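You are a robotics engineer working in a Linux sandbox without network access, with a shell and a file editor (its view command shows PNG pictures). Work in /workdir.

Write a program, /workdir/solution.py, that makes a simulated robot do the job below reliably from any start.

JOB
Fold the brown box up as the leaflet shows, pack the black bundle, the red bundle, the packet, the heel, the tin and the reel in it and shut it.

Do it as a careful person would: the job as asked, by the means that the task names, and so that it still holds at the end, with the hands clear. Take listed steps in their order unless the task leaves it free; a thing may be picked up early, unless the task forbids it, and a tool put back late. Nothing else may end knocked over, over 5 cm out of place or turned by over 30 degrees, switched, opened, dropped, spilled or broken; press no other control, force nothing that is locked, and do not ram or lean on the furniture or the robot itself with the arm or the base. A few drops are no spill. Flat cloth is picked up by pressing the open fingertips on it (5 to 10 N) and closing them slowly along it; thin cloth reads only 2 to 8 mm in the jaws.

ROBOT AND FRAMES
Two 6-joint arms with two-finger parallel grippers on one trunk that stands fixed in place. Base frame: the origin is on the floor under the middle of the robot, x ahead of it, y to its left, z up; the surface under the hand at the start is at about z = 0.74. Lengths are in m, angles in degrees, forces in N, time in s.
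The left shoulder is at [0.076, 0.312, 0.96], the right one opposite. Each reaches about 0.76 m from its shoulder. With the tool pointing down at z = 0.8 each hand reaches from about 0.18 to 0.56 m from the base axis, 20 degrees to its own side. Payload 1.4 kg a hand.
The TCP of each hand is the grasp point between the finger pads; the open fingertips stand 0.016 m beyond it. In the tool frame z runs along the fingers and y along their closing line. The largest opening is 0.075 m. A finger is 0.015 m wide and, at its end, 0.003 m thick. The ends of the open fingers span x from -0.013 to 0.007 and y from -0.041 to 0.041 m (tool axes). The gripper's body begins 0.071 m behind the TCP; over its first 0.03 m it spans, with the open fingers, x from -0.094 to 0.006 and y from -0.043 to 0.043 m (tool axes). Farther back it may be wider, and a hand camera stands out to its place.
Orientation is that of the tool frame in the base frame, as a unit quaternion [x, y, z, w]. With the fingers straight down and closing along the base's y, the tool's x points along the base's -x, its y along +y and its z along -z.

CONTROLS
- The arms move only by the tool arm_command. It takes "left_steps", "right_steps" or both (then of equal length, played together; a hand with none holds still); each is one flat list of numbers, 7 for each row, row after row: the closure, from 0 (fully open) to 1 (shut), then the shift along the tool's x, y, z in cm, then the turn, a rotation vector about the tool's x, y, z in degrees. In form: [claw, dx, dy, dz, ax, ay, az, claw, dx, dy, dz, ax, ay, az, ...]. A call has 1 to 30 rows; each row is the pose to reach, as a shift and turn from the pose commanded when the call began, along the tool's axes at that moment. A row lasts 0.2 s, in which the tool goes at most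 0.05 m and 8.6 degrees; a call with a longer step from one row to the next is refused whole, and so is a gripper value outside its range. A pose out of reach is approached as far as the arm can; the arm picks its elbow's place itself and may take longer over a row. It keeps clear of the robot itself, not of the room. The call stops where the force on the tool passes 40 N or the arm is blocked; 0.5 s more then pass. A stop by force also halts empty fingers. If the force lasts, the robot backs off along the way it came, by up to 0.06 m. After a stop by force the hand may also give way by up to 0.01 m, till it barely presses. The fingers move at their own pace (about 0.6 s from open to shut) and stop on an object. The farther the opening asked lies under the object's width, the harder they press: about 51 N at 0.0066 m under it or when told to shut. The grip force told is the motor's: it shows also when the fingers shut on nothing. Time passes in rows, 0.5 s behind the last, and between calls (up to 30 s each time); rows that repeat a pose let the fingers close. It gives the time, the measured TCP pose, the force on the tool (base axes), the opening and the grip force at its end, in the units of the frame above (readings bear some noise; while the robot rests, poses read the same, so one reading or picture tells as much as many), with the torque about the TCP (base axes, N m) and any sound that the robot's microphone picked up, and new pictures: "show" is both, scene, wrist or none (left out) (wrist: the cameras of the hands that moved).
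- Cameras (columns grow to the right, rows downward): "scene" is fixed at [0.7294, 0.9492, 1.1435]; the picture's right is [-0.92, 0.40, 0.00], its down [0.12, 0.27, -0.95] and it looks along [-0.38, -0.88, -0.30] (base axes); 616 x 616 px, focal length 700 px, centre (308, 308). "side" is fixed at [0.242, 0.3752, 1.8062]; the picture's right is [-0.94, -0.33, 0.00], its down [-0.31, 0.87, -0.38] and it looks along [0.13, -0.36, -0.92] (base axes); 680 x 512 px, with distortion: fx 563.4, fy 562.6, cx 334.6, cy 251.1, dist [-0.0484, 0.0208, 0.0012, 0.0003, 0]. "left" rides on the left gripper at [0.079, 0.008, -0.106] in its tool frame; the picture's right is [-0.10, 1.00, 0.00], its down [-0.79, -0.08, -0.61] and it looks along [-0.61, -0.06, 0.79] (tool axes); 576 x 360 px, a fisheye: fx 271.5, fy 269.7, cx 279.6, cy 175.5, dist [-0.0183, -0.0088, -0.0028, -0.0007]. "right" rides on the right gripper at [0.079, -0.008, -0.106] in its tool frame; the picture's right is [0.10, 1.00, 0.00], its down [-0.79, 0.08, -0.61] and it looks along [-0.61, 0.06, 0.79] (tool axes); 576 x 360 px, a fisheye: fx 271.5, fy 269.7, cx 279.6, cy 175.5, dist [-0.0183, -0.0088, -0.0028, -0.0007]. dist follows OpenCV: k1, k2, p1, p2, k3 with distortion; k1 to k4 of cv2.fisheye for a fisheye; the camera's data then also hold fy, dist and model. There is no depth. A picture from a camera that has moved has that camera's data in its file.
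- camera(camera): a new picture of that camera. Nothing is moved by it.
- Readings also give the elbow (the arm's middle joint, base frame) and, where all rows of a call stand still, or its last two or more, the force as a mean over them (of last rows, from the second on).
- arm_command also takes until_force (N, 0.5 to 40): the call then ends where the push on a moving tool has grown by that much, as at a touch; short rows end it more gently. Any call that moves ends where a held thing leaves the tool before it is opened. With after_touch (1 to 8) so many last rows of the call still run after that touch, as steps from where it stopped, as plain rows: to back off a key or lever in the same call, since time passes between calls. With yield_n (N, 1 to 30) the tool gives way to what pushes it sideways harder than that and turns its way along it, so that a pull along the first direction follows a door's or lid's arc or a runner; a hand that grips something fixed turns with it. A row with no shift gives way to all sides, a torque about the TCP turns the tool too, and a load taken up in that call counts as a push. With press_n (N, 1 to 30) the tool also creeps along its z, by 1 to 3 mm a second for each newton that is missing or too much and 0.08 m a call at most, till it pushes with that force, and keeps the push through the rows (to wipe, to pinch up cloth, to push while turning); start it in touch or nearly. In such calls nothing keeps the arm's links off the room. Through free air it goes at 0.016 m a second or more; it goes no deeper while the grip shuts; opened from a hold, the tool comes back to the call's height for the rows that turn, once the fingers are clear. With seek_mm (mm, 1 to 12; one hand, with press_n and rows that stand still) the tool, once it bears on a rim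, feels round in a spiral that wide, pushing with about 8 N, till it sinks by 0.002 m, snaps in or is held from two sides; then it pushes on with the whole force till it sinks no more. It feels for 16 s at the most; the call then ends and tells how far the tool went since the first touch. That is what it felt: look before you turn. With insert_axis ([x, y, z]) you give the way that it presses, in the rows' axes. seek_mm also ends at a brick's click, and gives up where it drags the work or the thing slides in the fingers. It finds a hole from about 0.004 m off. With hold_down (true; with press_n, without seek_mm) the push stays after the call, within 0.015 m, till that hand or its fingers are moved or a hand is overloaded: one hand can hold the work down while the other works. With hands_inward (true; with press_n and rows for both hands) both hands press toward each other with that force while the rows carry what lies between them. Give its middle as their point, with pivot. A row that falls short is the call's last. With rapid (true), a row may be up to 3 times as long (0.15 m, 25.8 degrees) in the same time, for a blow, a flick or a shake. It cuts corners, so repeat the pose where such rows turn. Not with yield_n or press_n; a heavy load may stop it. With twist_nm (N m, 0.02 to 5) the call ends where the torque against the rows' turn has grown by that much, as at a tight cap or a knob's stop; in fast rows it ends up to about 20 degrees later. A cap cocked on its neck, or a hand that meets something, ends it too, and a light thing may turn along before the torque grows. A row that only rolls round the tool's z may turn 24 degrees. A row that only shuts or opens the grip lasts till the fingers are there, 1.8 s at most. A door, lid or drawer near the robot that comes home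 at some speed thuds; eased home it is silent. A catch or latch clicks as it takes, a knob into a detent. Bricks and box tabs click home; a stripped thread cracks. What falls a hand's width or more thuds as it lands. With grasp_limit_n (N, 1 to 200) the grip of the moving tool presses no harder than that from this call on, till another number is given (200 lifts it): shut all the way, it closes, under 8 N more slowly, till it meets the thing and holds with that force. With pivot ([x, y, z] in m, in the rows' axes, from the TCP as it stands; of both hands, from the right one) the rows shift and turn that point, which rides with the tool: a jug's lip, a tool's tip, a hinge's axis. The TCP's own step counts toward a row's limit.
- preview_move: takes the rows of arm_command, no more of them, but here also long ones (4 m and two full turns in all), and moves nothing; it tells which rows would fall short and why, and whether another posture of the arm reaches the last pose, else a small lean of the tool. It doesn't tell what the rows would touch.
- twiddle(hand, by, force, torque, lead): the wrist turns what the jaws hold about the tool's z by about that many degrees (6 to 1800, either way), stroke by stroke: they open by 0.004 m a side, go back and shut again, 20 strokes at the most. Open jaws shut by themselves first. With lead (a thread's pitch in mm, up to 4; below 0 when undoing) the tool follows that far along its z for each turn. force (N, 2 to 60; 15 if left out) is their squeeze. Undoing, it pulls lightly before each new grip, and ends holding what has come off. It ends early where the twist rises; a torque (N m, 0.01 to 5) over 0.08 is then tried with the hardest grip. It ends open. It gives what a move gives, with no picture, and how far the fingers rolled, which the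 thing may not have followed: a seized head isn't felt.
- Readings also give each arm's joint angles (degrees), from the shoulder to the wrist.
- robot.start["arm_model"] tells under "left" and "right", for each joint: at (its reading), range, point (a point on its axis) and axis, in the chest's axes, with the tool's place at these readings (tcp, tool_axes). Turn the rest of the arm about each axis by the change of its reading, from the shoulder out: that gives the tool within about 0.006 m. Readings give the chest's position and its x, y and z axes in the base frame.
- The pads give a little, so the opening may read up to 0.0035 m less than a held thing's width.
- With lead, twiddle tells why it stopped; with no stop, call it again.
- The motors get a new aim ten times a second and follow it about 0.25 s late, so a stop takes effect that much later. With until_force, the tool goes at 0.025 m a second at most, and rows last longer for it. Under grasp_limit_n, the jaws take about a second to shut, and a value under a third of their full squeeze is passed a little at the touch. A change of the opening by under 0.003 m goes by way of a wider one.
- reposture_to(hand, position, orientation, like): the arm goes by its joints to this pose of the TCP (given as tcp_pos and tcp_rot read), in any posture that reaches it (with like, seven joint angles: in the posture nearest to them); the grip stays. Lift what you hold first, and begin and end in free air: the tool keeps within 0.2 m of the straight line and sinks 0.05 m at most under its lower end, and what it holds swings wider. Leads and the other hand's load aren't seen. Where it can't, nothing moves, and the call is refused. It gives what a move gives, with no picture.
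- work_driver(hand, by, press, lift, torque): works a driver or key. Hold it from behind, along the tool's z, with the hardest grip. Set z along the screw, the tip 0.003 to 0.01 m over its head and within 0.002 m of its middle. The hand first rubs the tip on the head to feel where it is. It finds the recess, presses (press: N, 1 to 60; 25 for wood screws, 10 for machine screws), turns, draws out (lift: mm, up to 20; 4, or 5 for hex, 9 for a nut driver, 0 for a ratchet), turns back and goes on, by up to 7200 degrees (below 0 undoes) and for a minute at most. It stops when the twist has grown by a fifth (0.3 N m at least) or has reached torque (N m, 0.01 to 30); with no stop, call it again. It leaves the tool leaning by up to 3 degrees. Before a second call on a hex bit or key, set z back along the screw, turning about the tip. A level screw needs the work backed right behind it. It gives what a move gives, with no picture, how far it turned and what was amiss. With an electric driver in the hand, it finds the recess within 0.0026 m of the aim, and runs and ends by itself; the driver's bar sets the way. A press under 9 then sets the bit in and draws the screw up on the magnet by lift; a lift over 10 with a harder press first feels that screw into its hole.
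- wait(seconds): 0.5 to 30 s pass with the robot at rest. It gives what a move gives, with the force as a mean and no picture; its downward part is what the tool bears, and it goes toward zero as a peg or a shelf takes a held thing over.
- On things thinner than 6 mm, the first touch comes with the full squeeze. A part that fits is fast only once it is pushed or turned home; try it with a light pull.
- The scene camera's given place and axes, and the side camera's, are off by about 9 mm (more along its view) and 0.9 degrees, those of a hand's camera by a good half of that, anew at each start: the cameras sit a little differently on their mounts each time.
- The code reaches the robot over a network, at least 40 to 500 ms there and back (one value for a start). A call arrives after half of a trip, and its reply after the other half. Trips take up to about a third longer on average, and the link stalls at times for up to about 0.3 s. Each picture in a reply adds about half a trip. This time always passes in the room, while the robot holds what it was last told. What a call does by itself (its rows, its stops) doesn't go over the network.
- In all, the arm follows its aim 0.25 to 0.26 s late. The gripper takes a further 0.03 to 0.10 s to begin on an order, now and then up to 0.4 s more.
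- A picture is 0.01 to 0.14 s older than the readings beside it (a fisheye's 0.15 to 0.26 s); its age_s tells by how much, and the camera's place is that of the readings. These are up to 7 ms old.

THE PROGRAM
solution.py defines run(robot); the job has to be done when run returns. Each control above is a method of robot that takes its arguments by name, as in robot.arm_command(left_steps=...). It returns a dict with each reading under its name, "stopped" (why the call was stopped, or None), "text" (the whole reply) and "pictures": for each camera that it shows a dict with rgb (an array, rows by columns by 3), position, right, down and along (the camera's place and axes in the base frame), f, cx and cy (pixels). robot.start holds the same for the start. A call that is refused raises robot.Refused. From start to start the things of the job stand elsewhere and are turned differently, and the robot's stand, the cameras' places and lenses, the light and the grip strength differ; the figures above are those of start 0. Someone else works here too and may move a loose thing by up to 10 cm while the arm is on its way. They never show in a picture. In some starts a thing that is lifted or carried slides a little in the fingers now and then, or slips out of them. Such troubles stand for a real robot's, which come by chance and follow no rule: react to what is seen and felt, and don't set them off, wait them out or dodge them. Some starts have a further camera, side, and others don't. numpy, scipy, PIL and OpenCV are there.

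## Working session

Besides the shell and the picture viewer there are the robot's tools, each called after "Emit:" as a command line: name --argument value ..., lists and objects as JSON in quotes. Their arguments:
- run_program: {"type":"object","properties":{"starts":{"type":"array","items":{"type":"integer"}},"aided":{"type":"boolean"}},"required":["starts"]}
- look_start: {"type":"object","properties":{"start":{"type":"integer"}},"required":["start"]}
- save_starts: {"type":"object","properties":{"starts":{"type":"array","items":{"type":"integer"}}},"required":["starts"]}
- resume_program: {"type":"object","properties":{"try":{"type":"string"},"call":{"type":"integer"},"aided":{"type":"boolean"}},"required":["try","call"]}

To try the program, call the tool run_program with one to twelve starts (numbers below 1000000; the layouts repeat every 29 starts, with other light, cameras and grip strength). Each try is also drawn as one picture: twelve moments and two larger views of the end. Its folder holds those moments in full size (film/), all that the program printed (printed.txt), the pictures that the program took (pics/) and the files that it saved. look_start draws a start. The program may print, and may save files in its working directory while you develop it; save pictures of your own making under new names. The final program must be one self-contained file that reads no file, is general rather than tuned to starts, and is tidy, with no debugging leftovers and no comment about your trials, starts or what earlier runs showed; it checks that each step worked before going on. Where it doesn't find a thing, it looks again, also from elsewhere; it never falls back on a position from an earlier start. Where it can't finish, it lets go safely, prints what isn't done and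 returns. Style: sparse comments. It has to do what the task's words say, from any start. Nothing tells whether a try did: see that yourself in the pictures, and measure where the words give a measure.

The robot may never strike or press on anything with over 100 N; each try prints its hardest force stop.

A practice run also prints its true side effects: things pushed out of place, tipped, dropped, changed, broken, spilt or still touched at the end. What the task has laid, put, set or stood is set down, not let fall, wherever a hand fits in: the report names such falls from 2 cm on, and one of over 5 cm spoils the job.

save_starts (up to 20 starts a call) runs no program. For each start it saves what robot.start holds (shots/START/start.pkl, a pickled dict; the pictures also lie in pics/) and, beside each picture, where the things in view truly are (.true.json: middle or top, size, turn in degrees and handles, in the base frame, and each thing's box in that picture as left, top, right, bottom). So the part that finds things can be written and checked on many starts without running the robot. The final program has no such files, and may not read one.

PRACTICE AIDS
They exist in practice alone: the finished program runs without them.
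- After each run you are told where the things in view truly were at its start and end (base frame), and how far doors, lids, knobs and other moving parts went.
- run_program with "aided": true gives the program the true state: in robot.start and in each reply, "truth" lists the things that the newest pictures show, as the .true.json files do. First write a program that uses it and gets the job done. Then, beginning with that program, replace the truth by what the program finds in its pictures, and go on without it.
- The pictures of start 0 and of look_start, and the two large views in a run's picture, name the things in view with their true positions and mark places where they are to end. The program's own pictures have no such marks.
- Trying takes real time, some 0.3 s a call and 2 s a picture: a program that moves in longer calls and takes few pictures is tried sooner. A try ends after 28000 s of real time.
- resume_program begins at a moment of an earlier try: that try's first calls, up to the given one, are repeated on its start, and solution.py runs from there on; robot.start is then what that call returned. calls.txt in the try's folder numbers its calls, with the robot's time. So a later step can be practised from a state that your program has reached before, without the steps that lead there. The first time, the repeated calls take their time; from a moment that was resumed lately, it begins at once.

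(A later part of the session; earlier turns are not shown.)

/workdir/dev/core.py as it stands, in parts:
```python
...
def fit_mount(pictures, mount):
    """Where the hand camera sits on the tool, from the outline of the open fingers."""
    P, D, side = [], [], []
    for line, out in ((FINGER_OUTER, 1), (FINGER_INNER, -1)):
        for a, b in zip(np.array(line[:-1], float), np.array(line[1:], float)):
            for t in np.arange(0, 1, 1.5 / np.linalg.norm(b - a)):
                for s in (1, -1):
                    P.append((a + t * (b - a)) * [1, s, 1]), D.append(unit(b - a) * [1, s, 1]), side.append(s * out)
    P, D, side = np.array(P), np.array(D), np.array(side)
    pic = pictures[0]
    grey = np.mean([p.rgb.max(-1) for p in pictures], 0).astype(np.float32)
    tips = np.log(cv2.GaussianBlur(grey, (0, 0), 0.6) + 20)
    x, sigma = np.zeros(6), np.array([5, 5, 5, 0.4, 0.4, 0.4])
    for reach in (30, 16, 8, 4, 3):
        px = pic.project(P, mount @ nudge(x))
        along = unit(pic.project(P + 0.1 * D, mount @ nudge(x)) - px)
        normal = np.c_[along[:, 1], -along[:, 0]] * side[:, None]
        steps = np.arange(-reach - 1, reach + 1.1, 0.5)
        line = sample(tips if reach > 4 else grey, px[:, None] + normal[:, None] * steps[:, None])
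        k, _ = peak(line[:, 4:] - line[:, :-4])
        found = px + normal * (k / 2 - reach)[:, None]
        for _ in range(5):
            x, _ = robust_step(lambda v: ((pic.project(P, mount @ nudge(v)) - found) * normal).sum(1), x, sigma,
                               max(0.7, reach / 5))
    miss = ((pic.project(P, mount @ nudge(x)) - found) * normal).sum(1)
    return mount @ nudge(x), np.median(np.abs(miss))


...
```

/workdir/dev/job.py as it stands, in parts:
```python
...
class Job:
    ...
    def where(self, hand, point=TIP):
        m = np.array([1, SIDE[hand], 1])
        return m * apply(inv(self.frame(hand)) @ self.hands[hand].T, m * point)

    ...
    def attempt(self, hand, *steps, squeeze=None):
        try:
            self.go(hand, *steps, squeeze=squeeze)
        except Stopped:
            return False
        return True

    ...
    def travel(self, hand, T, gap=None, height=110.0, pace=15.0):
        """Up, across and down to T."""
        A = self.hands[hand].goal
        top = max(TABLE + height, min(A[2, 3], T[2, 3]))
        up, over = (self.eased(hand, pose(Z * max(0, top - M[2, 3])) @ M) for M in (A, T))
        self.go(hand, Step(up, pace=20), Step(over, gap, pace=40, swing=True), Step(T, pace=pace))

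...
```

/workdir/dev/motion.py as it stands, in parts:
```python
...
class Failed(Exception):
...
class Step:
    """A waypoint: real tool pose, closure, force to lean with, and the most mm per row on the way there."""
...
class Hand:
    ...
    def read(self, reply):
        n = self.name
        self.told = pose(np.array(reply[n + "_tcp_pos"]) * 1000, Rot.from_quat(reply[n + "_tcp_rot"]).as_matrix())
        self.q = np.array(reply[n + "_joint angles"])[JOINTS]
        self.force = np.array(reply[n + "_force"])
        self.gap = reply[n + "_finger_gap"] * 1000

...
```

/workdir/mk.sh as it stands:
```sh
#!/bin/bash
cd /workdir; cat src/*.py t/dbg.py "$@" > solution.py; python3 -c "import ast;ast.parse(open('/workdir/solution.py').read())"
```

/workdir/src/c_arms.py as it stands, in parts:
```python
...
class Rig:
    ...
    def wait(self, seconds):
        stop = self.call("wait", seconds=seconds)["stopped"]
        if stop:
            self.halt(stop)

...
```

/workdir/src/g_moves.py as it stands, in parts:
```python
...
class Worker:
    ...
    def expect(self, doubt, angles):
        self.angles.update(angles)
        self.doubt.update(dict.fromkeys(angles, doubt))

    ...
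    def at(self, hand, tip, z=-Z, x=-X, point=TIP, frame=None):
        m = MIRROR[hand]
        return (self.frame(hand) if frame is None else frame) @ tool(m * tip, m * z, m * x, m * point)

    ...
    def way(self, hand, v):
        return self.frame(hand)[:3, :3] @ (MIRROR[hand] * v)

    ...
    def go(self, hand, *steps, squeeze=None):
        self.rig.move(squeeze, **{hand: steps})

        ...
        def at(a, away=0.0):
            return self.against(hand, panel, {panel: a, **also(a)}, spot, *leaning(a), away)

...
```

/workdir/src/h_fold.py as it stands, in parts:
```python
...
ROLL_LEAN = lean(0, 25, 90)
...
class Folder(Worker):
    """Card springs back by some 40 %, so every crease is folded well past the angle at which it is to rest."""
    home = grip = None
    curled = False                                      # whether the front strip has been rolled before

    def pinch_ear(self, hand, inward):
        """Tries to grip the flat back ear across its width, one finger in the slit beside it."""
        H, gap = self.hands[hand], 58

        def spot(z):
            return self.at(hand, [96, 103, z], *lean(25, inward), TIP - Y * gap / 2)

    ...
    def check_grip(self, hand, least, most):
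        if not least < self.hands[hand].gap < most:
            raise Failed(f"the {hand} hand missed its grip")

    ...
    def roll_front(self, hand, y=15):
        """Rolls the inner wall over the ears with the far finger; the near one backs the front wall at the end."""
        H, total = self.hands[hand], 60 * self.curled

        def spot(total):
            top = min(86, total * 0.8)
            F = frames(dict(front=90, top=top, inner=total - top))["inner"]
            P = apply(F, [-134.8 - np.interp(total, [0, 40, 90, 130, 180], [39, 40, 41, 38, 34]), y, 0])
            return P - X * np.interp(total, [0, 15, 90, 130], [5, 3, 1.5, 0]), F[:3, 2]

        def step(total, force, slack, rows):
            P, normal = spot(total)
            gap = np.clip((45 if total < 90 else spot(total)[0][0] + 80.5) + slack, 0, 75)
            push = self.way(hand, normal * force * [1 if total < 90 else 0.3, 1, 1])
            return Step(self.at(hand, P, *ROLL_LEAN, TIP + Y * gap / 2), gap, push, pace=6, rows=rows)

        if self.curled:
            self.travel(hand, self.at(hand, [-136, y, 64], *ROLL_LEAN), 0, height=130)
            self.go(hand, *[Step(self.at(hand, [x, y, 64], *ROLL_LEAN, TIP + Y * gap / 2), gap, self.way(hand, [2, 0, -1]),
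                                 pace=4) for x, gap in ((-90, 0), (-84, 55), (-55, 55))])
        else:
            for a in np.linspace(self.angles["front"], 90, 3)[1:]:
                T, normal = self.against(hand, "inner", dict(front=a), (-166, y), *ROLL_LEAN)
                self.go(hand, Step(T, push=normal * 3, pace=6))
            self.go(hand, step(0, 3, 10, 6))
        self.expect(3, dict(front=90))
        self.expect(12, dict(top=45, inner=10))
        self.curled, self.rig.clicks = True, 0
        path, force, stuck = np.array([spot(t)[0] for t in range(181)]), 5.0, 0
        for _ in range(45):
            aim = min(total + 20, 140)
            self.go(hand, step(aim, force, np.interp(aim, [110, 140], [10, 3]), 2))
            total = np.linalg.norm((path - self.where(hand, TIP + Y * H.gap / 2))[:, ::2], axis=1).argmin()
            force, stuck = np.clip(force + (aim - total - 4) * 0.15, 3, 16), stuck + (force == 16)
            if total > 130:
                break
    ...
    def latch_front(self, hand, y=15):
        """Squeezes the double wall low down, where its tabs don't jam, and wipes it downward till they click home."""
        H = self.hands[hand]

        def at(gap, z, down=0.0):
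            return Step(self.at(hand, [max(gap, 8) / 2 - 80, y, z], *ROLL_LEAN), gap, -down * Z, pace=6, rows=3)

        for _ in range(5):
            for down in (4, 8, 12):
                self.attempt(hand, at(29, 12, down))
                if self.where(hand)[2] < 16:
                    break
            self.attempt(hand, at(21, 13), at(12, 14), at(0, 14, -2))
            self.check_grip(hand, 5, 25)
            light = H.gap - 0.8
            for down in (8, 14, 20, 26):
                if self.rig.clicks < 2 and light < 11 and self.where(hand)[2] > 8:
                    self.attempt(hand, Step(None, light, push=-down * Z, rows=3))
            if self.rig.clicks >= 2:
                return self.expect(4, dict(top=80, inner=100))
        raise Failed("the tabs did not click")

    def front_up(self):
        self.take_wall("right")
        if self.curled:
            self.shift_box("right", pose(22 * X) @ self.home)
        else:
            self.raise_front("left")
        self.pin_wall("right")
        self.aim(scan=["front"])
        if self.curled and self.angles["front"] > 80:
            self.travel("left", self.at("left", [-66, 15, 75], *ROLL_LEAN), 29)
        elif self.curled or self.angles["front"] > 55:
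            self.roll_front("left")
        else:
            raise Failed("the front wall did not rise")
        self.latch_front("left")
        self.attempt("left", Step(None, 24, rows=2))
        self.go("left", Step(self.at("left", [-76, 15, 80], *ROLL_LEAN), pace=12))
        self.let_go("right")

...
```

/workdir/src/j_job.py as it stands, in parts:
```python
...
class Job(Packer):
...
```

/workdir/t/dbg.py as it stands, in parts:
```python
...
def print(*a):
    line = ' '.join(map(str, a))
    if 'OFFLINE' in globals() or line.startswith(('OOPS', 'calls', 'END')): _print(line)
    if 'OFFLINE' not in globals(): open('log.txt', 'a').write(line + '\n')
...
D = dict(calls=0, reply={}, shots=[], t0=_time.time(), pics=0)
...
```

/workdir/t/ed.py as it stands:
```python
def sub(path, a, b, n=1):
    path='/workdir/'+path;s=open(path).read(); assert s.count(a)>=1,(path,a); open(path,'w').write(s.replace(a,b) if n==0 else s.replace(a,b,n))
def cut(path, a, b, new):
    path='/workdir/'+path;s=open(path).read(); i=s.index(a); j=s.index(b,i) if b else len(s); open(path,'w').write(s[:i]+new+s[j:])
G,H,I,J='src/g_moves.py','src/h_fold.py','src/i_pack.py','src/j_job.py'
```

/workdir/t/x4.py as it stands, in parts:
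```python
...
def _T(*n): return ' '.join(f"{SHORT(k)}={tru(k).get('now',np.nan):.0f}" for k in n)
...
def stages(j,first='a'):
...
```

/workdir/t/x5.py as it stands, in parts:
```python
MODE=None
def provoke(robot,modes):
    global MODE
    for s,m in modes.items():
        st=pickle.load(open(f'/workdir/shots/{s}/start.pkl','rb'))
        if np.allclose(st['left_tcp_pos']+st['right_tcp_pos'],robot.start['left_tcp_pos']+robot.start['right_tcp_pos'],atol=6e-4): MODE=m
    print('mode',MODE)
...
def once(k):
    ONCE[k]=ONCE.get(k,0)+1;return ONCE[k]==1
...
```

```bash
cd /workdir && cat src/f_things.py; cat t/dbg.py
```

```text
# ---- seeing the things to pack

def oblong(length, width):
    return np.array([(1, 1), (1, -1), (-1, -1), (-1, 1)]) * [length / 2, width / 2]


def arc(radius, first=0, last=340):
    a = np.radians(np.arange(first, last + 1, 20))
    return radius * np.c_[np.cos(a), -np.sin(a)]


def coloured(picture, hue, spread, least):
    stray = np.abs(wrap(picture.hue - hue))
    return ramp(stray, spread + 3, spread - 3) * ramp(picture.saturation, 0.85 * least, 1.15 * least)


class Thing:
    """A thing's look: hue, its spread and the least saturation; the outline and heights of the coloured part; the turn
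    after which it looks the same; a pale part on top. It is gripped across its y, where it is `width` wide."""

    def __init__(self, name, colour, outline, heights, width, period, patch=None):
        self.name, self.colour, self.width, self.period, self.height = name, colour, width, period, heights[-1]
        self.outline, outline = outline, between(np.r_[outline, outline[:1]], max(1, 24 // len(outline)))
        self.body = np.array([(*p, z) for p in outline for z in heights[:2]])
        self.patch = None if patch is None else np.array([(*p, z) for p in patch for z in heights[1:]])
        self.radius = np.linalg.norm(outline, axis=1).max()
        self.jaws = np.array([(x, s * (width / 2 + y), 0) for x in (-24, -14, -4, 7) for y in (3, 11) for s in (1, -1)])

    def mask(self, picture):
        """From 0 to 1, how much each pixel has this thing's colour."""
        if self.colour:
            return coloured(picture, *self.colour)
        around = np.percentile(picture.light[::4, ::4][picture.free[::4, ::4] > 0], 75)
        return ramp(around - picture.light, 0.7, 1.0) * ramp(picture.saturation, 0.3, 0.22)

    def drawn(self, picture, T, corner, size):
        """The pixels of a window that the coloured part covers when the thing stands at T."""
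        image = np.zeros((2 * size[1], 2 * size[0]), np.uint8)
        for points, value in ((self.body, 255), (self.patch, 0)):
            if points is not None:
                px = 2 * (picture.project(apply(T, points)) - corner) + 0.5
                cv2.fillConvexPoly(image, cv2.convexHull(np.int32(px * 16)), value, cv2.LINE_8, 4)
        return cv2.resize(image, tuple(size), interpolation=cv2.INTER_AREA) / np.float32(255)

    def fit(self, picture, mask, strips, free, place):
        """Slides and turns the thing over its colour: its pose, how well the two overlap, how many pixels show."""
        reach = picture.project(np.c_[arc(self.radius + 35) + place, np.full(18, TABLE + self.height / 2)])
        corner = np.maximum(reach.min(0), 0).astype(int)
        size = np.minimum(reach.max(0), mask.shape[::-1]).astype(int) - corner
        if size.min() < 6:
            return None, 0, 0
        window = np.s_[corner[1]:corner[1] + size[1], corner[0]:corner[0] + size[0]]
        free = free[window]
        colour = np.maximum(mask[window], strips[window]) * free
        vote = 2.4 * colour - free

        def standing(v):
            return on_table(*v)

        def score(v):
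            return (self.drawn(picture, standing(v), corner, size) * vote).sum()

        best, view = [], unit(place - picture.T[:2, 3])
        for yaw in np.arange(0, max(self.period, 1), 45):
            v = max((np.array([*place + ahead * view, yaw]) for ahead in range(0, 19, 3)), key=score)
            now = score(v)
            for step in (8, 4, 2, 1, 0.5):
                moves = step * np.diag([1, 1, 57 / self.radius])[:3 if self.period else 2]
                for _ in range(6):
                    value, move = max(((score(v + m), m) for m in (*moves, *-moves)), key=lambda pair: pair[0])
                    if value <= now:
                        break
                    now, v = value, v + move
                if best and step == 4 and now < 0.8 * max(best)[0]:
                    break
            best.append((now, *v))
        T = standing(max(best)[1:])
        drawn = self.drawn(picture, T, corner, size)
        near = cv2.dilate(drawn, np.ones((int(size.min() / 5) | 1,) * 2))
        shown = (drawn * free).sum()
        overlap = (drawn * colour).sum() / (shown + ((near - drawn) * colour).sum() + 1)
        if "bundle" in self.name:
            overlap *= ramp(min((drawn * part[window]).sum() for part in (mask, strips * (1 - mask))) / (shown + 1), 0, 0.06)
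        return T, overlap, shown * ramp(shown / (drawn.sum() + 1), 0.3, 1)

    def find(self, picture, allowed, on_top):
        """Where the thing may be in a picture: pose, overlap and pixels for each blob of its colour and size."""
        mask, free = self.mask(picture), picture.free
        if not self.colour:                             # what is dark beyond the table tells little
            pixels = np.indices(free.shape[::-1]).T[2::4, 2::4]
            off = cv2.resize(np.float32(~on_top(picture.on_level(pixels, TABLE + 10))), free.shape[::-1])
            free = free * (1 - 0.75 * off * (mask > 0.2))
        strips = coloured(picture, *PINK) * ramp(picture.saturation, 0.45, 0.35) * ("bundle" in self.name)
        blobs = cv2.morphologyEx(np.uint8(np.maximum(mask, strips) * free > 0.5), cv2.MORPH_CLOSE, np.ones((7, 7)))
        count, labels, stats, middles = cv2.connectedComponentsWithStats(blobs)
        own, pink = (np.bincount(labels.ravel(), part.ravel()) / (stats[:, 4] + 1) for part in (mask, strips))
        likely = (np.arange(count) > 0) & (own > 0.2) & (pink >= 0.03 * ("bundle" in self.name))
        out = []
        for area, middle in zip(stats[likely, 4], middles[likely]):
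            p = picture.on_level(middle, TABLE + 0.7 * self.height)
            usual = (self.radius * picture.f[0] / np.linalg.norm(p - picture.T[:3, 3])) ** 2
            if area > 30 and 0.1 < area / usual < 7 and allowed(p):
                out.append(self.fit(picture, mask, strips, free, p[:2]))
        return [found for found in out if found[1] > 0.3]


TABLE_HALF = 320
PINK = (-12, 20, 0.12)
BUNDLE = mirrored([(-51, 10), (33, 16.5), (53, 16.5)])
THINGS = {thing.name: thing for thing in (
    Thing("black bundle", None, BUNDLE, (1, 19), 31.5, 360),
    Thing("red bundle", (8, 25, 0.45), BUNDLE, (1, 19), 31.5, 360),
    Thing("packet", (-148, 28, 0.25), oblong(58, 40), (0, 22), 40, 180, oblong(47, 27)),
    Thing("heel", (-50, 14, 0.44), np.r_[arc(25, 90, 270) - [1, 0], [(26, 24), (26, -24)]], (0, 22), 48, 360),
    Thing("tin", (-78, 14, 0.55), arc(24), (12, 20), 46, 0),
    Thing("reel", (137, 28, 0.35), arc(16), (2, 28, 30), 33, 0, arc(17.5)))}
UPSIDE_DOWN = {"packet": Thing("packet", THINGS["packet"].colour, oblong(58, 40), (0, 22), 40, 180),
               "tin": Thing("tin", (-78, 14, 0.37), arc(24), (0, 8, 20), 46, 0, arc(23))}


def find_thing(name, pictures, allowed, on_top, least):
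    """The pose that most of the pictures agree on, or None."""
    for looks in (THINGS, UPSIDE_DOWN):
        found = [f for picture in pictures if name in looks for f in looks[name].find(picture, allowed, on_top)
                 if f[1] > least and f[2] > 20]
        if found:
            weights = np.array([overlap ** 4 * np.sqrt(pixels) for _, overlap, pixels in found])
            places = np.array([T[:3, 3] for T, _, _ in found])
            return found[np.argmax((np.linalg.norm(places - places[:, None], axis=2) < 25) @ weights + weights)][0]
    return None


def table_middle(pictures, near):
    """The y of the table's middle, from the straight edges at its two sides."""
    ys = np.arange(-160, 161, 2.0) + near
    lines = np.stack(np.meshgrid(np.arange(260, 620, 8), ys, TABLE), -1)[:, :, 0]

    def edge(side):
        hits, seen = 0, 20
        for picture in pictures:
            layers = np.dstack([picture.free, picture.light, picture.saturation])
            inner, outer = (sample(layers, picture.project(lines + side * (TABLE_HALF + y) * Y)) for y in (-7, 7))
            shown, change = inner[..., 0] * outer[..., 0], np.abs(inner - outer) @ [0, 1, 3]
            hits += (shown * ramp(change, 0.08, 0.25) * ramp(inner[..., 2], 0.16, 0.08)).sum(1)
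            seen += shown.sum(1)
        return hits / seen

    return ys[np.argmax(edge(1) + edge(-1))]

import pickle, time as _time
_print = print
def print(*a):
    line = ' '.join(map(str, a))
    if 'OFFLINE' in globals() or line.startswith(('OOPS', 'calls', 'END')): _print(line)
    if 'OFFLINE' not in globals(): open('log.txt', 'a').write(line + '\n')
np.set_printoptions(precision=1, suppress=True, linewidth=190)
SHORT = lambda n: n.replace('brown box ', '').replace('right ', 'R').replace('left ', 'L').replace('front ', 'f').replace('back ', 'b').replace('lid ', 'l').replace(' ', '')
KEY = lambda n: (lambda k: {'front wall': 'front', 'wall top': 'top', 'inner wall': 'inner', 'back wall': 'back', 'lid flap': 'flap'}.get(k, k))(n.replace('brown box ', '').replace('lid wing', 'wing'))
D = dict(calls=0, reply={}, shots=[], t0=_time.time(), pics=0)
_call = Rig.call
def _call2(self, control, **a):
    r = _call(self, control, **a); D['calls'] += 1; D['reply'] = r
    if control != 'camera': open('replies.txt', 'a').write(f"#{D['calls']} {control} " + ' | '.join(l for l in r['text'].split('\n') if not l.startswith(('chest', 'left_elbow', 'right_elbow', 'truth')) and 'torque' not in l and '_rot' not in l)[:1200] + '\n')
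    if control == 'reposture_to': print('   RESYNC', D['calls'], a['hand'])
    if control == 'wait':
        if r['stopped']: print('   WAITSTOP', r['stopped'])
        status('   waited', ('side', 'ear') if not self.clicks else ('wing', 'lid', 'back wall', 'flap'))
    for l in r['text'].split('\n'):
        if 'heard' in l: print('   SOUND', D['calls'], l[:120])
    return r
Rig.call = _call2
_picture = Rig.picture
def _picture2(self, name):
    p = _picture(self, name); r = D['reply']; D['pics'] += 1
    p.call = D['calls']; p.truth = {t['name']: t for t in r.get('truth', [])}
    D['shots'].append(dict(call=D['calls'], hand=name, T=p.T, q=p.q, way=p.way, gap=p.gap, truth=p.truth, told=self.hands[name].told, data={k: v for k, v in r['pictures'][name].items() if k != 'rgb'}, hands={h: (H.T, H.gap) for h, H in self.hands.items()}))
    return p
Rig.picture = _picture2
_send = Rig.send
def _send2(self, rows, *a):
    r = _send(self, rows, *a); short = [l for l in r['text'].split('\n') if 'out of reach' in l]
    if r['stopped'] or short: print('   STOP', D['calls'], list(rows[0]), str(r['stopped'] or short[0][58:])[:80], *[(self.hands[n].tip - [0, 0, TABLE]).round() for n in rows[0]]); return r
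    for n in rows[0]:
        H = self.hands[n]; d = apart(H.sent, H.told)
        if np.linalg.norm(H.push) < 0.5 and (d[0] > 24 or d[1] > 7) and len(rows) < 30: print('   OFF', D['calls'], n, '%.0f mm %.1f deg' % d, H.q)
    return r
Rig.send = _send2
def finish():
    pickle.dump(D['shots'], open('shots.pkl', 'wb'))
    print('calls', D['calls'], 'pics', D['pics'], 'real %.0f' % (_time.time() - D['t0']), 'cpu %.0f' % _time.process_time(), 'start', _time.strftime('%H:%M:%S', _time.gmtime(D['t0'])))
def true_box(tr):
    b = tr.get('brown box')
    if not b: return None
    R = rot(Z, b['yaw'] + 90)
    if b['tilt'] > 2: return pose(np.array(b['centre']) * 1000, R @ rot(Y, -b['tilt'])) @ pose(-1.2 * Z)
    return on_table(b['centre'][0] * 1000, b['centre'][1] * 1000, b['yaw'] + 90)
TR = {}
def status(tag='', keys=None):
    tr = {t['name']: t for t in D['reply'].get('truth', [])}; b = tr.get('brown box')
    print(f"#{D['calls']}", tag, b and f"({b['centre'][0]*1000:.0f},{b['centre'][1]*1000:.0f}) y{b['yaw']+90:.0f} t{b['tilt']}", ' '.join(f"{SHORT(KEY(n))}={t['now']:.0f}" for n, t in tr.items() if 'now' in t and abs(t['now']) > 2.5 and (keys is None or any(k in KEY(n) for k in keys))))
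_look = Worker.look
def _look2(self, *a, **k):
    import sys
    n0 = len(D['shots']); prior = (self.box, dict(self.angles), dict(self.doubt))
    s = _look(self, *a, **k); tr = {}
    for p in s.pictures: tr.update(p.truth)
    for sh in D['shots'][n0:]: sh.update(look=(n0, prior, k), by=sys._getframe(1).f_code.co_name, cal={h: (H.mount, H.arm.error, self.white[h]) for h, H in self.hands.items()})
    B = true_box(tr); e = ''
    if B is not None:
        D.setdefault('M', self.box @ inv(B)); E = inv(D['M'] @ B) @ self.box
        e = f"box err {E[:3,3].round().astype(int).tolist()} {heading(E[:3,0]):.0f}"
    A = {KEY(n): t['now'] for n, t in tr.items() if 'now' in t}
    print(f"#{D['calls']} look {sys._getframe(1).f_code.co_name} {''.join(p.hand[0] for p in s.pictures)} n{s.matched} s{s.share:.2f} {e}", ' '.join(f"{SHORT(n)}={A[n]:.0f}({self.angles[n]-A[n]:+.0f}{'?'*int(s.doubt[n]>4)})" for n in HINGES if n in A and (abs(self.angles[n] - A[n]) > 4 or prior[2][n] > 6)))
    return s
Worker.look = _look2
def trace(cls, *names, keys=None):
    for n in names:
        def wrapped(self, *a, _f=getattr(cls, n), _n=n, **k):
            try: r = _f(self, *a, **k)
            except Failed as e: status(f'!! {_n} {e}'); raise
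            status(f"{_n} {' '.join(str(x) for x in a if isinstance(x, str))} g{self.hands['left'].gap:.1f}/{self.hands['right'].gap:.1f}", keys); return r
        setattr(cls, n, wrapped)
def save(j, name):
    r = j.rig.robot; j.rig.robot = None; pickle.dump(({k: v for k, v in vars(j).items() if k not in ('rig', 'hands')}, j.rig.clicks, {h: ({k: v for k, v in vars(H).items() if k != 'arm'}, vars(H.arm)) for h, H in j.hands.items()}, D.get('M')), open(name + '.pkl', 'wb')); j.rig.robot = r
    print('== saved', name, 'at call', D['calls'], 't', D['reply'].get('time_s'))
def restore(cls, robot, path):
    import glob
    a, clicks, hands, D['M'] = pickle.load(open(glob.glob(f'/workdir/runs/{path}.pkl')[0], 'rb'))
    j = cls.__new__(cls); vars(j).update(a); j.rig = Rig.__new__(Rig); j.rig.robot, j.rig.clicks, j.rig.still = robot, clicks, False; j.hands = j.rig.hands = {}
    for h, (u, v) in hands.items():
        H = Hand.__new__(Hand); vars(H).update(u); H.arm = Arm.__new__(Arm); vars(H.arm).update(v); j.hands[h] = H; q = H.q; H.read(robot.start)
        if np.abs(q - H.q).max() > 2: print('restore mismatch', h, H.q - q)
    return j
def oops(e):
    import traceback
    print('OOPS', repr(e)[:200], [f'{f.name}:{f.lineno}' for f in traceback.extract_tb(e.__traceback__) if f.name != 'wrapped'][-6:])
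def snap(j, *cams):
    for c in cams: j.rig.call('camera', camera=c)
def tru(n): return next((t for t in D['reply'].get('truth', []) if KEY(t['name']) == n), {})
def see(j, *names):
    got = {}
    for c in ('side', 'scene', 'left', 'right'):
        if all(n in got for n in names): break
        try: j.rig.call('camera', camera=c)
        except Exception: continue
        got.update({KEY(t['name']): t.get('now') for t in D['reply'].get('truth', [])})
    return [got.get(n) for n in names]
def watch_push(every=4):
    po = Worker.push_over
    def po2(s, hand, panel, spot, *a, **k):
        go = Worker.go; par = PANELS[panel][0]
        def go2(s, h, *st, **k):
            for i in range(0, len(st), every):
                go(s, h, *st[i:i + every], **k); e, w = see(s, panel, par); H = s.hands[h]
                F = frames({**s.angles, panel: e or 0, par: w or 0})[panel]; L = apply(inv(s.frame(h) @ F), H.tip) * MIRROR[h]
                print('     ', SHORT(panel), e, 'wall', w, 'tip on blank', L, 'lag', s.frame(h)[:3, :3].T @ (H.tip - apply(H.goal, TIP)), 'F %.1f' % np.linalg.norm(H.push))
        Worker.go = go2
        try: po(s, hand, panel, spot, *a, **k)
        finally: Worker.go = go
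    Worker.push_over = po2
```

```bash
cd /workdir && cat > /tmp/e.py <<'E'
exec(open('/workdir/t/ed.py').read())
sub(H,"    curled = False                                      # whether the front strip has been rolled before",
      "    curled = 0                                          # how far the front strip stays rolled after a failed try")
sub(H,"H, total = self.hands[hand], 60 * self.curled","H, total = self.hands[hand], self.curled")
sub(H,"""        if self.curled:
            self.travel(hand, self.at(hand, [-136, y, 64], *ROLL_LEAN), 0, height=130)
""","""        if self.curled > 90:
            self.travel(hand, self.at(hand, [-90, y, 85], *ROLL_LEAN), 75, height=130)
            self.go(hand, *[Step(self.at(hand, [x, y, z], *ROLL_LEAN), push=self.way(hand, force * X), pace=5)
                            for x, z, force in ((-90, 36, 0), (-43, 42, 3), (-43, 50, 3))])
        elif self.curled:
            self.travel(hand, self.at(hand, [-136, y, 64], *ROLL_LEAN), 0, height=130)
""")
sub(H,"self.curled, self.rig.clicks = True, 0","self.curled, self.rig.clicks = max(self.curled, 60), 0")
cut(H,"""        for _ in range(5):
            for down in (4, 8, 12):""","    def front_up",'''        for bite in (1.1, 1.7, 2.3, 1.7, 2.7):
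            for down in (4, 8, 12):
                self.attempt(hand, Step(rows=2), at(29, 12, down))
                if self.where(hand)[2] < 16:
                    break
            self.attempt(hand, at(21, 13), at(12, 14), at(0, 14, -2))
            self.check_grip(hand, 5, 25)
            self.curled, light = 95, H.gap - bite
            if H.gap < 12:
                self.attempt(hand, Step(None, 14, rows=2), at(14, 21, -2), at(light, 21))
                for down in (8, 14, 20, 25, 29):
                    if self.rig.clicks < 2 and self.where(hand)[2] > 8:
                        self.attempt(hand, Step(push=-down * Z, rows=3))
            if self.rig.clicks >= 2:
                return self.expect(4, dict(top=80, inner=100))
        raise Failed("the tabs did not click")

''')
sub(H,'self.attempt("left", Step(None, 24, rows=2))','self.attempt("left", Step(rows=2), Step(None, 24, rows=2))')
E
python3 /tmp/e.py; cat > t/x6.py <<'E'
# fold up to the latched front only; starts 3 and 5 fail once after the squeeze
exec(open('/workdir/t/x5.py').read().split('_lf=')[0])
_at3=Worker.attempt
def _at4(s,h,*st,**k):
    f=sys._getframe(1)
    if f.f_code.co_name=='latch_front':
        if MODE=='sq' and st[0].gap==14 and once('s'):
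            s.rig.wait(25);raise Failed('provoked')
        r=_at3(s,h,*st,**k);print('     latch',s.where(h)[::2],'gap %.1f'%s.hands[h].gap,'grip',D['reply'].get(h+'_grasp_force'),'F %.0f'%s.hands[h].push[2],_T('front','top','inner'));return r
    return _at3(s,h,*st,**k)
Worker.attempt=_at4
def _stop(*a): raise RuntimeError('front done')
Folder.wing_in=_stop
def run(robot):
    provoke(robot,{3:'sq',5:'sq'});stages(Job(robot))
E
python3 - <<'E'
s=open('/workdir/t/x6.py').read()
s=s.replace("exec(open('/workdir/t/x5.py').read().split('_lf=')[0])\n",open('/workdir/t/x5.py').read().split('_lf=')[0])
open('/workdir/t/x6.py','w').write(s)
E
./mk.sh t/x4.py t/x6.py; python3 t/d3.py "[(355,-30)]"
```

```text
FAILED close the lid does not stay shut
355 -30 {'r:shift_box<flap_in': (5, 5)}
```

```bash
cd /workdir && cat > /tmp/e.py <<'E'
exec(open('/workdir/t/ed.py').read())
sub(H,"self.attempt(hand, Step(rows=2), at(29, 12, down))","self.attempt(hand, at(29, 12, down))")
sub(H,"""                        self.attempt(hand, Step(push=-down * Z, rows=3))
""","""                        self.attempt(hand, Step(push=-down * Z, rows=3))
                self.attempt(hand, Step(H.T, rows=3))
""")
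sub(H,'self.attempt("left", Step(rows=2), Step(None, 24, rows=2))','self.attempt("left", Step(None, 24, rows=2))')
E
python3 /tmp/e.py; ./mk.sh t/x4.py t/x6.py; python3 t/d3.py "[(355,-30)]"
```

```text
FAILED close the lid does not stay shut
355 -30 {'r:shift_box<flap_in': (5, 5)}
```

Emit:
run_program --starts '[119,137,9325,3,5]' --aided true

```text
start 119: the program ran to its end; ended at 601 s after 307 calls; force stops 0; side effects: none; picture: runs/095_start119/film.png
truly, at the start (base frame, m): brown box middle [0.411, 0.011, 0.741], turned -93.0 degrees; black bundle middle [0.309, 0.258, 0.75], turned 128.0 degrees; brown box inside top [0.413, 0.011, 0.743], turned -93.0 degrees; red bundle middle [0.469, -0.204, 0.75], turned -97.0 degrees; packet middle [0.59, 0.292, 0.751], turned 161.0 degrees; heel middle [0.656, -0.191, 0.751], turned 92.0 degrees; tin middle [0.458, -0.277, 0.75], turned 123.0 degrees; reel middle [0.407, 0.279, 0.755], turned 87.0 degrees; brown box left front ear middle [0.313, 0.148, 0.741], turned to -0.0 degrees (shut 90.0, open 0.0); brown box right front ear middle [0.3, -0.114, 0.741], turned to -0.0 degrees (shut 90.0, open 0.0); brown box left side middle [0.418, 0.142, 0.741], turned to 0.0 degrees (shut 90.0, open 0.0); brown box front wall middle [0.307, 0.017, 0.741], turned to -0.0 degrees (shut 90.0, open 0.0); brown box wall top middle [0.279, 0.018, 0.741], turned to -0.0 degrees (shut 90.0, open 0.0); brown box inner wall middle [0.252, 0.019, 0.741], turned to -0.0 degrees (shut 90.0, open 0.0); brown box right side middle [0.404, -0.12, 0.741], turned to 0.0 degrees (shut 90.0, open 0.0); brown box left back ear middle [0.521, 0.137, 0.741], turned to 0.0 degrees (shut 90.0, open 0.0)
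truly, at the end (base frame, m): brown box middle [0.353, 0.024, 0.741], turned -90.0 degrees; black bundle middle [0.309, 0.258, 0.75], turned 128.0 degrees; brown box inside top [0.354, 0.024, 0.743], turned -90.0 degrees; red bundle middle [0.469, -0.204, 0.75], turned -97.0 degrees; packet middle [0.59, 0.292, 0.751], turned 161.0 degrees; heel middle [0.656, -0.191, 0.751], turned 92.0 degrees; tin middle [0.458, -0.277, 0.75], turned 123.0 degrees; reel middle [0.48, 0.282, 0.755], turned 106.0 degrees; brown box left side middle [0.352, 0.131, 0.766], turned to 90.0 degrees (shut 90.0, open 0.0); brown box right side middle [0.353, -0.082, 0.766], turned to 91.0 degrees (shut 90.0, open 0.0); brown box left front ear middle [0.276, 0.101, 0.766], turned to 89.6 degrees (shut 90.0, open 0.0); brown box left back ear middle [0.424, 0.104, 0.766], turned to 97.2 degrees (shut 90.0, open 0.0); brown box right front ear middle [0.277, -0.053, 0.765], turned to 89.6 degrees (shut 90.0, open 0.0); brown box right back ear middle [0.427, -0.054, 0.765], turned to 94.9 degrees (shut 90.0, open 0.0); brown box wall top middle [0.277, 0.024, 0.791], turned to 81.3 degrees (shut 90.0, open 0.0); brown box inner wall middle [0.28, 0.024, 0.767], turned to 97.8 degrees (shut 90.0, open 0.0)
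truly, parts that move: brown box left front ear turns from 90 (shut) to 0 (open) degrees: -0 at the start, -29.9 to 149.4 on the way, 89.6 at the end; brown box right front ear turns from 90 (shut) to 0 (open) degrees: -0 at the start, -14.9 to 147.7 on the way, 89.6 at the end; brown box left side turns from 90 (shut) to 0 (open) degrees: 0 at the start, 0 to 147.2 on the way, 90 at the end; brown box front wall turns from 90 (shut) to 0 (open) degrees: -0 at the start, -0 to 90.6 on the way, 89.5 at the end; brown box wall top turns from 90 (shut) to 0 (open) degrees: -0 at the start, -0 to 97.8 on the way, 81.3 at the end; brown box inner wall turns from 90 (shut) to 0 (open) degrees: -0 at the start, -0 to 109.6 on the way, 97.8 at the end; brown box right side turns from 90 (shut) to 0 (open) degrees: 0 at the start, 0 to 141.7 on the way, 91 at the end; brown box left back ear turns from 90 (shut) to 0 (open) degrees: 0 at the start, -29.8 to 164.1 on the way, 97.2 at the end
OOPS RuntimeError('front done') ['stages:2333', 'fold:2125', 'ensure:2061', '<lambda>:2125', 'wing:2117', '_stop:2360']
calls 307 pics 105 real 634 cpu 25 start 12:56:07

start 137: the program ran to its end; ended at 674 s after 320 calls; force stops 0; side effects: none; picture: runs/095_start137/film.png
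truly, at the start (base frame, m): brown box middle [0.394, -0.002, 0.741], turned -96.0 degrees; black bundle middle [0.225, 0.202, 0.75], turned 173.0 degrees; brown box inside top [0.396, -0.003, 0.743], turned -96.0 degrees; red bundle middle [0.304, -0.284, 0.75], turned -173.0 degrees; packet middle [0.641, 0.213, 0.751], turned -156.0 degrees; heel middle [0.625, -0.238, 0.751], turned -136.0 degrees; tin middle [0.526, -0.244, 0.75], turned 45.0 degrees; reel middle [0.408, 0.204, 0.755], turned 3.0 degrees; yellow duster middle [0.323, -0.627, 0.74]; grey heel lift middle [0.592, 0.68, 0.744], turned -94.0 degrees; pink sock middle [0.59, -0.732, 0.743]; orange heel lift middle [0.591, 0.765, 0.744], turned -83.0 degrees; brown box left front ear middle [0.304, 0.139, 0.741], turned to -0.0 degrees (shut 90.0, open 0.0); cream heel lift middle [0.671, 0.68, 0.744], turned -92.0 degrees; brown box left side middle [0.408, 0.128, 0.741], turned to 0.0 degrees (shut 90.0, open 0.0)
truly, at the end (base frame, m): brown box middle [0.361, -0.023, 0.741], turned -91.0 degrees; black bundle middle [0.303, 0.239, 0.75], turned -86.0 degrees; brown box inside top [0.362, -0.023, 0.743], turned -91.0 degrees; red bundle middle [0.304, -0.284, 0.75], turned -173.0 degrees; packet middle [0.641, 0.213, 0.751], turned -156.0 degrees; heel middle [0.625, -0.238, 0.751], turned -136.0 degrees; tin middle [0.526, -0.244, 0.75], turned 45.0 degrees; reel middle [0.493, 0.204, 0.755], turned -46.0 degrees; brown box right side middle [0.359, -0.129, 0.766], turned to 91.3 degrees (shut 90.0, open 0.0); brown box right front ear middle [0.283, -0.099, 0.765], turned to 89.6 degrees (shut 90.0, open 0.0); brown box right back ear middle [0.43, -0.104, 0.765], turned to 99.8 degrees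 (shut 90.0, open 0.0); brown box left side middle [0.362, 0.083, 0.766], turned to 90.0 degrees (shut 90.0, open 0.0); brown box wall top middle [0.285, -0.022, 0.791], turned to 79.9 degrees (shut 90.0, open 0.0); brown box left front ear middle [0.286, 0.055, 0.766], turned to 89.6 degrees (shut 90.0, open 0.0); brown box inner wall middle [0.288, -0.022, 0.768], turned to 99.2 degrees (shut 90.0, open 0.0); brown box left back ear middle [0.433, 0.055, 0.766], turned to 98.7 degrees (shut 90.0, open 0.0)
truly, parts that move: brown box left front ear turns from 90 (shut) to 0 (open) degrees: -0 at the start, -56.2 to 148.5 on the way, 89.6 at the end; brown box left side turns from 90 (shut) to 0 (open) degrees: 0 at the start, 0 to 153.9 on the way, 90 at the end; brown box right front ear turns from 90 (shut) to 0 (open) degrees: -0 at the start, -7 to 148.5 on the way, 89.6 at the end; brown box right side turns from 90 (shut) to 0 (open) degrees: 0 at the start, 0 to 137.9 on the way, 91.3 at the end; brown box right back ear turns from 90 (shut) to 0 (open) degrees: 0 at the start, -7 to 170.1 on the way, 99.8 at the end; brown box wall top turns from 90 (shut) to 0 (open) degrees: -0 at the start, -0 to 98.5 on the way, 79.9 at the end; brown box front wall turns from 90 (shut) to 0 (open) degrees: -0 at the start, -0 to 90.6 on the way, 89.5 at the end; brown box inner wall turns from 90 (shut) to 0 (open) degrees: -0 at the start, -0 to 110 on the way, 99.2 at the end
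OOPS RuntimeError('front done') ['stages:2333', 'fold:2125', 'ensure:2061', '<lambda>:2125', 'wing:2117', '_stop:2360']
calls 320 pics 106 real 639 cpu 26 start 12:56:37

start 9325: the program ran to its end; ended at 642 s after 344 calls; force stops 1, the hardest at 40 N; side effects: none; picture: runs/095_start9325/film.png
truly, at the start (base frame, m): brown box middle [0.378, 0.051, 0.741], turned -115.0 degrees; black bundle middle [0.308, 0.275, 0.75], turned 93.0 degrees; brown box inside top [0.38, 0.05, 0.743], turned -115.0 degrees; red bundle middle [0.253, -0.228, 0.75], turned 2.0 degrees; packet middle [0.546, 0.288, 0.751], turned -146.0 degrees; heel middle [0.356, -0.232, 0.751], turned 143.0 degrees; tin middle [0.466, -0.216, 0.75], turned 68.0 degrees; reel middle [0.622, 0.232, 0.755], turned -2.0 degrees; brown box right side middle [0.322, -0.068, 0.741], turned to 0.0 degrees (shut 90.0, open 0.0); brown box right back ear middle [0.416, -0.112, 0.741], turned to 0.0 degrees (shut 90.0, open 0.0); brown box right front ear middle [0.228, -0.023, 0.741], turned to -0.0 degrees (shut 90.0, open 0.0); brown box back wall middle [0.472, 0.007, 0.741], turned to -0.0 degrees (shut 90.0, open 0.0); brown box front wall middle [0.284, 0.095, 0.741], turned to -0.0 degrees (shut 90.0, open 0.0); brown box right lid wing middle [0.513, -0.146, 0.741], turned to 0.0 degrees (shut 90.0, open 0.0); brown box wall top middle [0.259, 0.107, 0.741], turned to -0.0 degrees (shut 90.0, open 0.0); brown box inner wall middle [0.234, 0.118, 0.741], turned to -0.0 degrees (shut 90.0, open 0.0)
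truly, at the end (base frame, m): brown box middle [0.35, 0.031, 0.741], turned -89.0 degrees; black bundle middle [0.308, 0.275, 0.75], turned 93.0 degrees; brown box inside top [0.352, 0.031, 0.743], turned -89.0 degrees; red bundle middle [0.253, -0.228, 0.75], turned 2.0 degrees; packet middle [0.546, 0.288, 0.751], turned -146.0 degrees; heel middle [0.358, -0.242, 0.751], turned 88.0 degrees; tin middle [0.466, -0.216, 0.75], turned 68.0 degrees; reel middle [0.622, 0.232, 0.755], turned -2.0 degrees; brown box left side middle [0.348, 0.137, 0.766], turned to 90.2 degrees (shut 90.0, open 0.0); brown box left front ear middle [0.273, 0.107, 0.766], turned to 89.6 degrees (shut 90.0, open 0.0); brown box right side middle [0.352, -0.075, 0.766], turned to 90.3 degrees (shut 90.0, open 0.0); brown box left back ear middle [0.42, 0.112, 0.766], turned to 99.9 degrees (shut 90.0, open 0.0); brown box wall top middle [0.274, 0.03, 0.791], turned to 79.9 degrees (shut 90.0, open 0.0); brown box right front ear middle [0.275, -0.047, 0.766], turned to 89.6 degrees (shut 90.0, open 0.0); brown box inner wall middle [0.278, 0.03, 0.768], turned to 99.1 degrees (shut 90.0, open 0.0); brown box right back ear middle [0.423, -0.047, 0.766], turned to 98.8 degrees (shut 90.0, open 0.0)
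truly, parts that move: brown box right side turns from 90 (shut) to 0 (open) degrees: 0 at the start, 0 to 141.5 on the way, 90.3 at the end; brown box right back ear turns from 90 (shut) to 0 (open) degrees: 0 at the start, -14.5 to 169.2 on the way, 98.8 at the end; brown box right front ear turns from 90 (shut) to 0 (open) degrees: -0 at the start, -14.5 to 148.7 on the way, 89.6 at the end; brown box back wall turns from 90 (shut) to 0 (open) degrees: -0 at the start, -1.2 to 10.1 on the way, 0.1 at the end; brown box front wall turns from 90 (shut) to 0 (open) degrees: -0 at the start, -0 to 90.6 on the way, 89.5 at the end; brown box right lid wing turns from 90 (shut) to 0 (open) degrees: 0 at the start, 0 to 0.2 on the way, 0.2 at the end; brown box wall top turns from 90 (shut) to 0 (open) degrees: -0 at the start, -0 to 98 on the way, 79.9 at the end; brown box inner wall turns from 90 (shut) to 0 (open) degrees: -0 at the start, -0 to 110.6 on the way, 99.1 at the end
OOPS RuntimeError('front done') ['stages:2333', 'fold:2125', 'ensure:2061', '<lambda>:2125', 'wing:2117', '_stop:2360']
calls 344 pics 103 real 689 cpu 26 start 12:56:07

start 3: the program ran to its end; ended at 808 s after 425 calls; force stops 1, the hardest at 40 N; side effects: none; picture: runs/095_start3/film.png
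truly, at the start (base frame, m): brown box middle [0.411, 0.011, 0.741], turned -93.0 degrees; black bundle middle [0.309, 0.258, 0.75], turned 128.0 degrees; brown box inside top [0.413, 0.011, 0.743], turned -93.0 degrees; red bundle middle [0.468, -0.204, 0.75], turned -97.0 degrees; packet middle [0.59, 0.291, 0.751], turned 161.0 degrees; heel middle [0.656, -0.191, 0.751], turned 92.0 degrees; tin middle [0.458, -0.277, 0.75], turned 123.0 degrees; reel middle [0.407, 0.279, 0.755], turned 87.0 degrees; yellow duster middle [0.373, -0.577, 0.74]; pink sock middle [0.64, -0.682, 0.743]; brown box left front ear middle [0.313, 0.147, 0.741], turned to -0.0 degrees (shut 90.0, open 0.0); brown box right side middle [0.404, -0.12, 0.741], turned to 0.0 degrees (shut 90.0, open 0.0); brown box right front ear middle [0.299, -0.114, 0.741], turned to -0.0 degrees (shut 90.0, open 0.0)
truly, at the end (base frame, m): brown box middle [0.378, 0.036, 0.741], turned -89.0 degrees; black bundle middle [0.309, 0.258, 0.75], turned 128.0 degrees; brown box inside top [0.38, 0.036, 0.743], turned -89.0 degrees; red bundle middle [0.468, -0.204, 0.75], turned -97.0 degrees; packet middle [0.59, 0.291, 0.751], turned 161.0 degrees; heel middle [0.656, -0.191, 0.751], turned 92.0 degrees; tin middle [0.458, -0.277, 0.75], turned 123.0 degrees; reel middle [0.481, 0.279, 0.755], turned 106.0 degrees; brown box left side middle [0.377, 0.143, 0.766], turned to 88.3 degrees (shut 90.0, open 0.0); brown box left front ear middle [0.299, 0.113, 0.767], turned to 86.0 degrees (shut 90.0, open 0.0); brown box right side middle [0.379, -0.073, 0.766], turned to 85.2 degrees (shut 90.0, open 0.0); brown box inner wall middle [0.272, 0.034, 0.81], turned to 22.1 degrees (shut 90.0, open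 0.0); brown box right front ear middle [0.3, -0.045, 0.768], turned to 83.6 degrees (shut 90.0, open 0.0); brown box left back ear middle [0.45, 0.116, 0.767], turned to 95.6 degrees (shut 90.0, open 0.0); brown box wall top middle [0.268, 0.034, 0.783], turned to 28.0 degrees (shut 90.0, open 0.0); brown box right back ear middle [0.452, -0.045, 0.768], turned to 95.0 degrees (shut 90.0, open 0.0)
truly, parts that move: brown box left front ear turns from 90 (shut) to 0 (open) degrees: -0 at the start, -60.4 to 153.3 on the way, 86 at the end; brown box right side turns from 90 (shut) to 0 (open) degrees: 0 at the start, 0 to 143.4 on the way, 85.2 at the end; brown box right front ear turns from 90 (shut) to 0 (open) degrees: -0 at the start, -20.5 to 147 on the way, 83.6 at the end; brown box left side turns from 90 (shut) to 0 (open) degrees: 0 at the start, 0 to 155.2 on the way, 88.3 at the end; brown box wall top turns from 90 (shut) to 0 (open) degrees: -0 at the start, -0 to 98.4 on the way, 28 at the end; brown box front wall turns from 90 (shut) to 0 (open) degrees: -0 at the start, -0 to 90.6 on the way, 51.7 at the end; brown box inner wall turns from 90 (shut) to 0 (open) degrees: -0 at the start, -1.1 to 110 on the way, 22.1 at the end; brown box right back ear turns from 90 (shut) to 0 (open) degrees: 0 at the start, -20.5 to 168.2 on the way, 95 at the end
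OOPS Failed('the front wall is not locked') ['stages:2333', 'fold:2122', 'ensure:2068']
calls 425 pics 153 real 833 cpu 38 start 12:56:07

start 5: the program ran to its end; ended at 1054 s after 618 calls; force stops 1, the hardest at 40 N; side effects: none; picture: runs/095_start5/film.png
truly, at the start (base frame, m): brown box middle [0.436, 0.003, 0.741], turned -88.0 degrees; black bundle middle [0.379, 0.231, 0.75], turned 108.0 degrees; brown box inside top [0.437, 0.003, 0.743], turned -88.0 degrees; red bundle middle [0.507, -0.283, 0.75], turned -92.0 degrees; packet middle [0.653, 0.272, 0.751], turned 150.0 degrees; heel middle [0.398, -0.201, 0.751], turned 15.0 degrees; tin middle [0.621, -0.209, 0.75], turned 122.0 degrees; reel middle [0.538, 0.238, 0.755], turned -24.0 degrees; yellow duster middle [0.373, -0.626, 0.74]; grey heel lift middle [0.642, 0.68, 0.744], turned -94.0 degrees; brown box right front ear middle [0.335, -0.131, 0.741], turned to -0.0 degrees (shut 90.0, open 0.0); orange heel lift middle [0.641, 0.765, 0.744], turned -83.0 degrees
truly, at the end (base frame, m): brown box middle [0.372, -0.018, 0.742], turned -89.0 degrees; black bundle middle [0.378, 0.242, 0.75], turned 91.0 degrees; brown box inside top [0.374, -0.018, 0.743], turned -89.0 degrees; red bundle middle [0.507, -0.283, 0.75], turned -92.0 degrees; packet middle [0.653, 0.272, 0.751], turned 150.0 degrees; heel middle [0.303, -0.221, 0.751], turned -17.0 degrees; tin middle [0.621, -0.209, 0.75], turned 122.0 degrees; reel middle [0.538, 0.238, 0.755], turned -24.0 degrees; brown box right side middle [0.375, -0.124, 0.766], turned to 91.6 degrees (shut 90.0, open 0.0); brown box right front ear middle [0.298, -0.096, 0.765], turned to 89.6 degrees (shut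 90.0, open 0.0); brown box left side middle [0.37, 0.089, 0.766], turned to 88.8 degrees (shut 90.0, open 0.0); brown box right back ear middle [0.446, -0.095, 0.765], turned to 98.8 degrees (shut 90.0, open 0.0); brown box wall top middle [0.296, -0.02, 0.791], turned to 80.3 degrees (shut 90.0, open 0.0); brown box left front ear middle [0.295, 0.058, 0.767], turned to 89.6 degrees (shut 90.0, open 0.0); brown box inner wall middle [0.3, -0.02, 0.768], turned to 98.8 degrees (shut 90.0, open 0.0); brown box front wall middle [0.293, -0.02, 0.766], turned to 89.5 degrees (shut 90.0, open 0.0)
truly, parts that move: brown box right front ear turns from 90 (shut) to 0 (open) degrees: -0 at the start, -19.5 to 149 on the way, 89.6 at the end; brown box left front ear turns from 90 (shut) to 0 (open) degrees: -0 at the start, -51.8 to 150.4 on the way, 89.6 at the end; brown box left side turns from 90 (shut) to 0 (open) degrees: 0 at the start, 0 to 152.7 on the way, 88.8 at the end; brown box right side turns from 90 (shut) to 0 (open) degrees: 0 at the start, 0 to 143.1 on the way, 91.6 at the end; brown box wall top turns from 90 (shut) to 0 (open) degrees: -0 at the start, -0 to 98.3 on the way, 80.3 at the end; brown box inner wall turns from 90 (shut) to 0 (open) degrees: -0 at the start, -0 to 111 on the way, 98.8 at the end; brown box front wall turns from 90 (shut) to 0 (open) degrees: -0 at the start, -0 to 90.6 on the way, 89.5 at the end; brown box left back ear turns from 90 (shut) to 0 (open) degrees: 0 at the start, -51.7 to 166.4 on the way, 97.4 at the end
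OOPS RuntimeError('front done') ['stages:2333', 'fold:2125', 'ensure:2061', '<lambda>:2125', 'wing:2117', '_stop:2360']
calls 618 pics 170 real 1077 cpu 41 start 12:56:07
```

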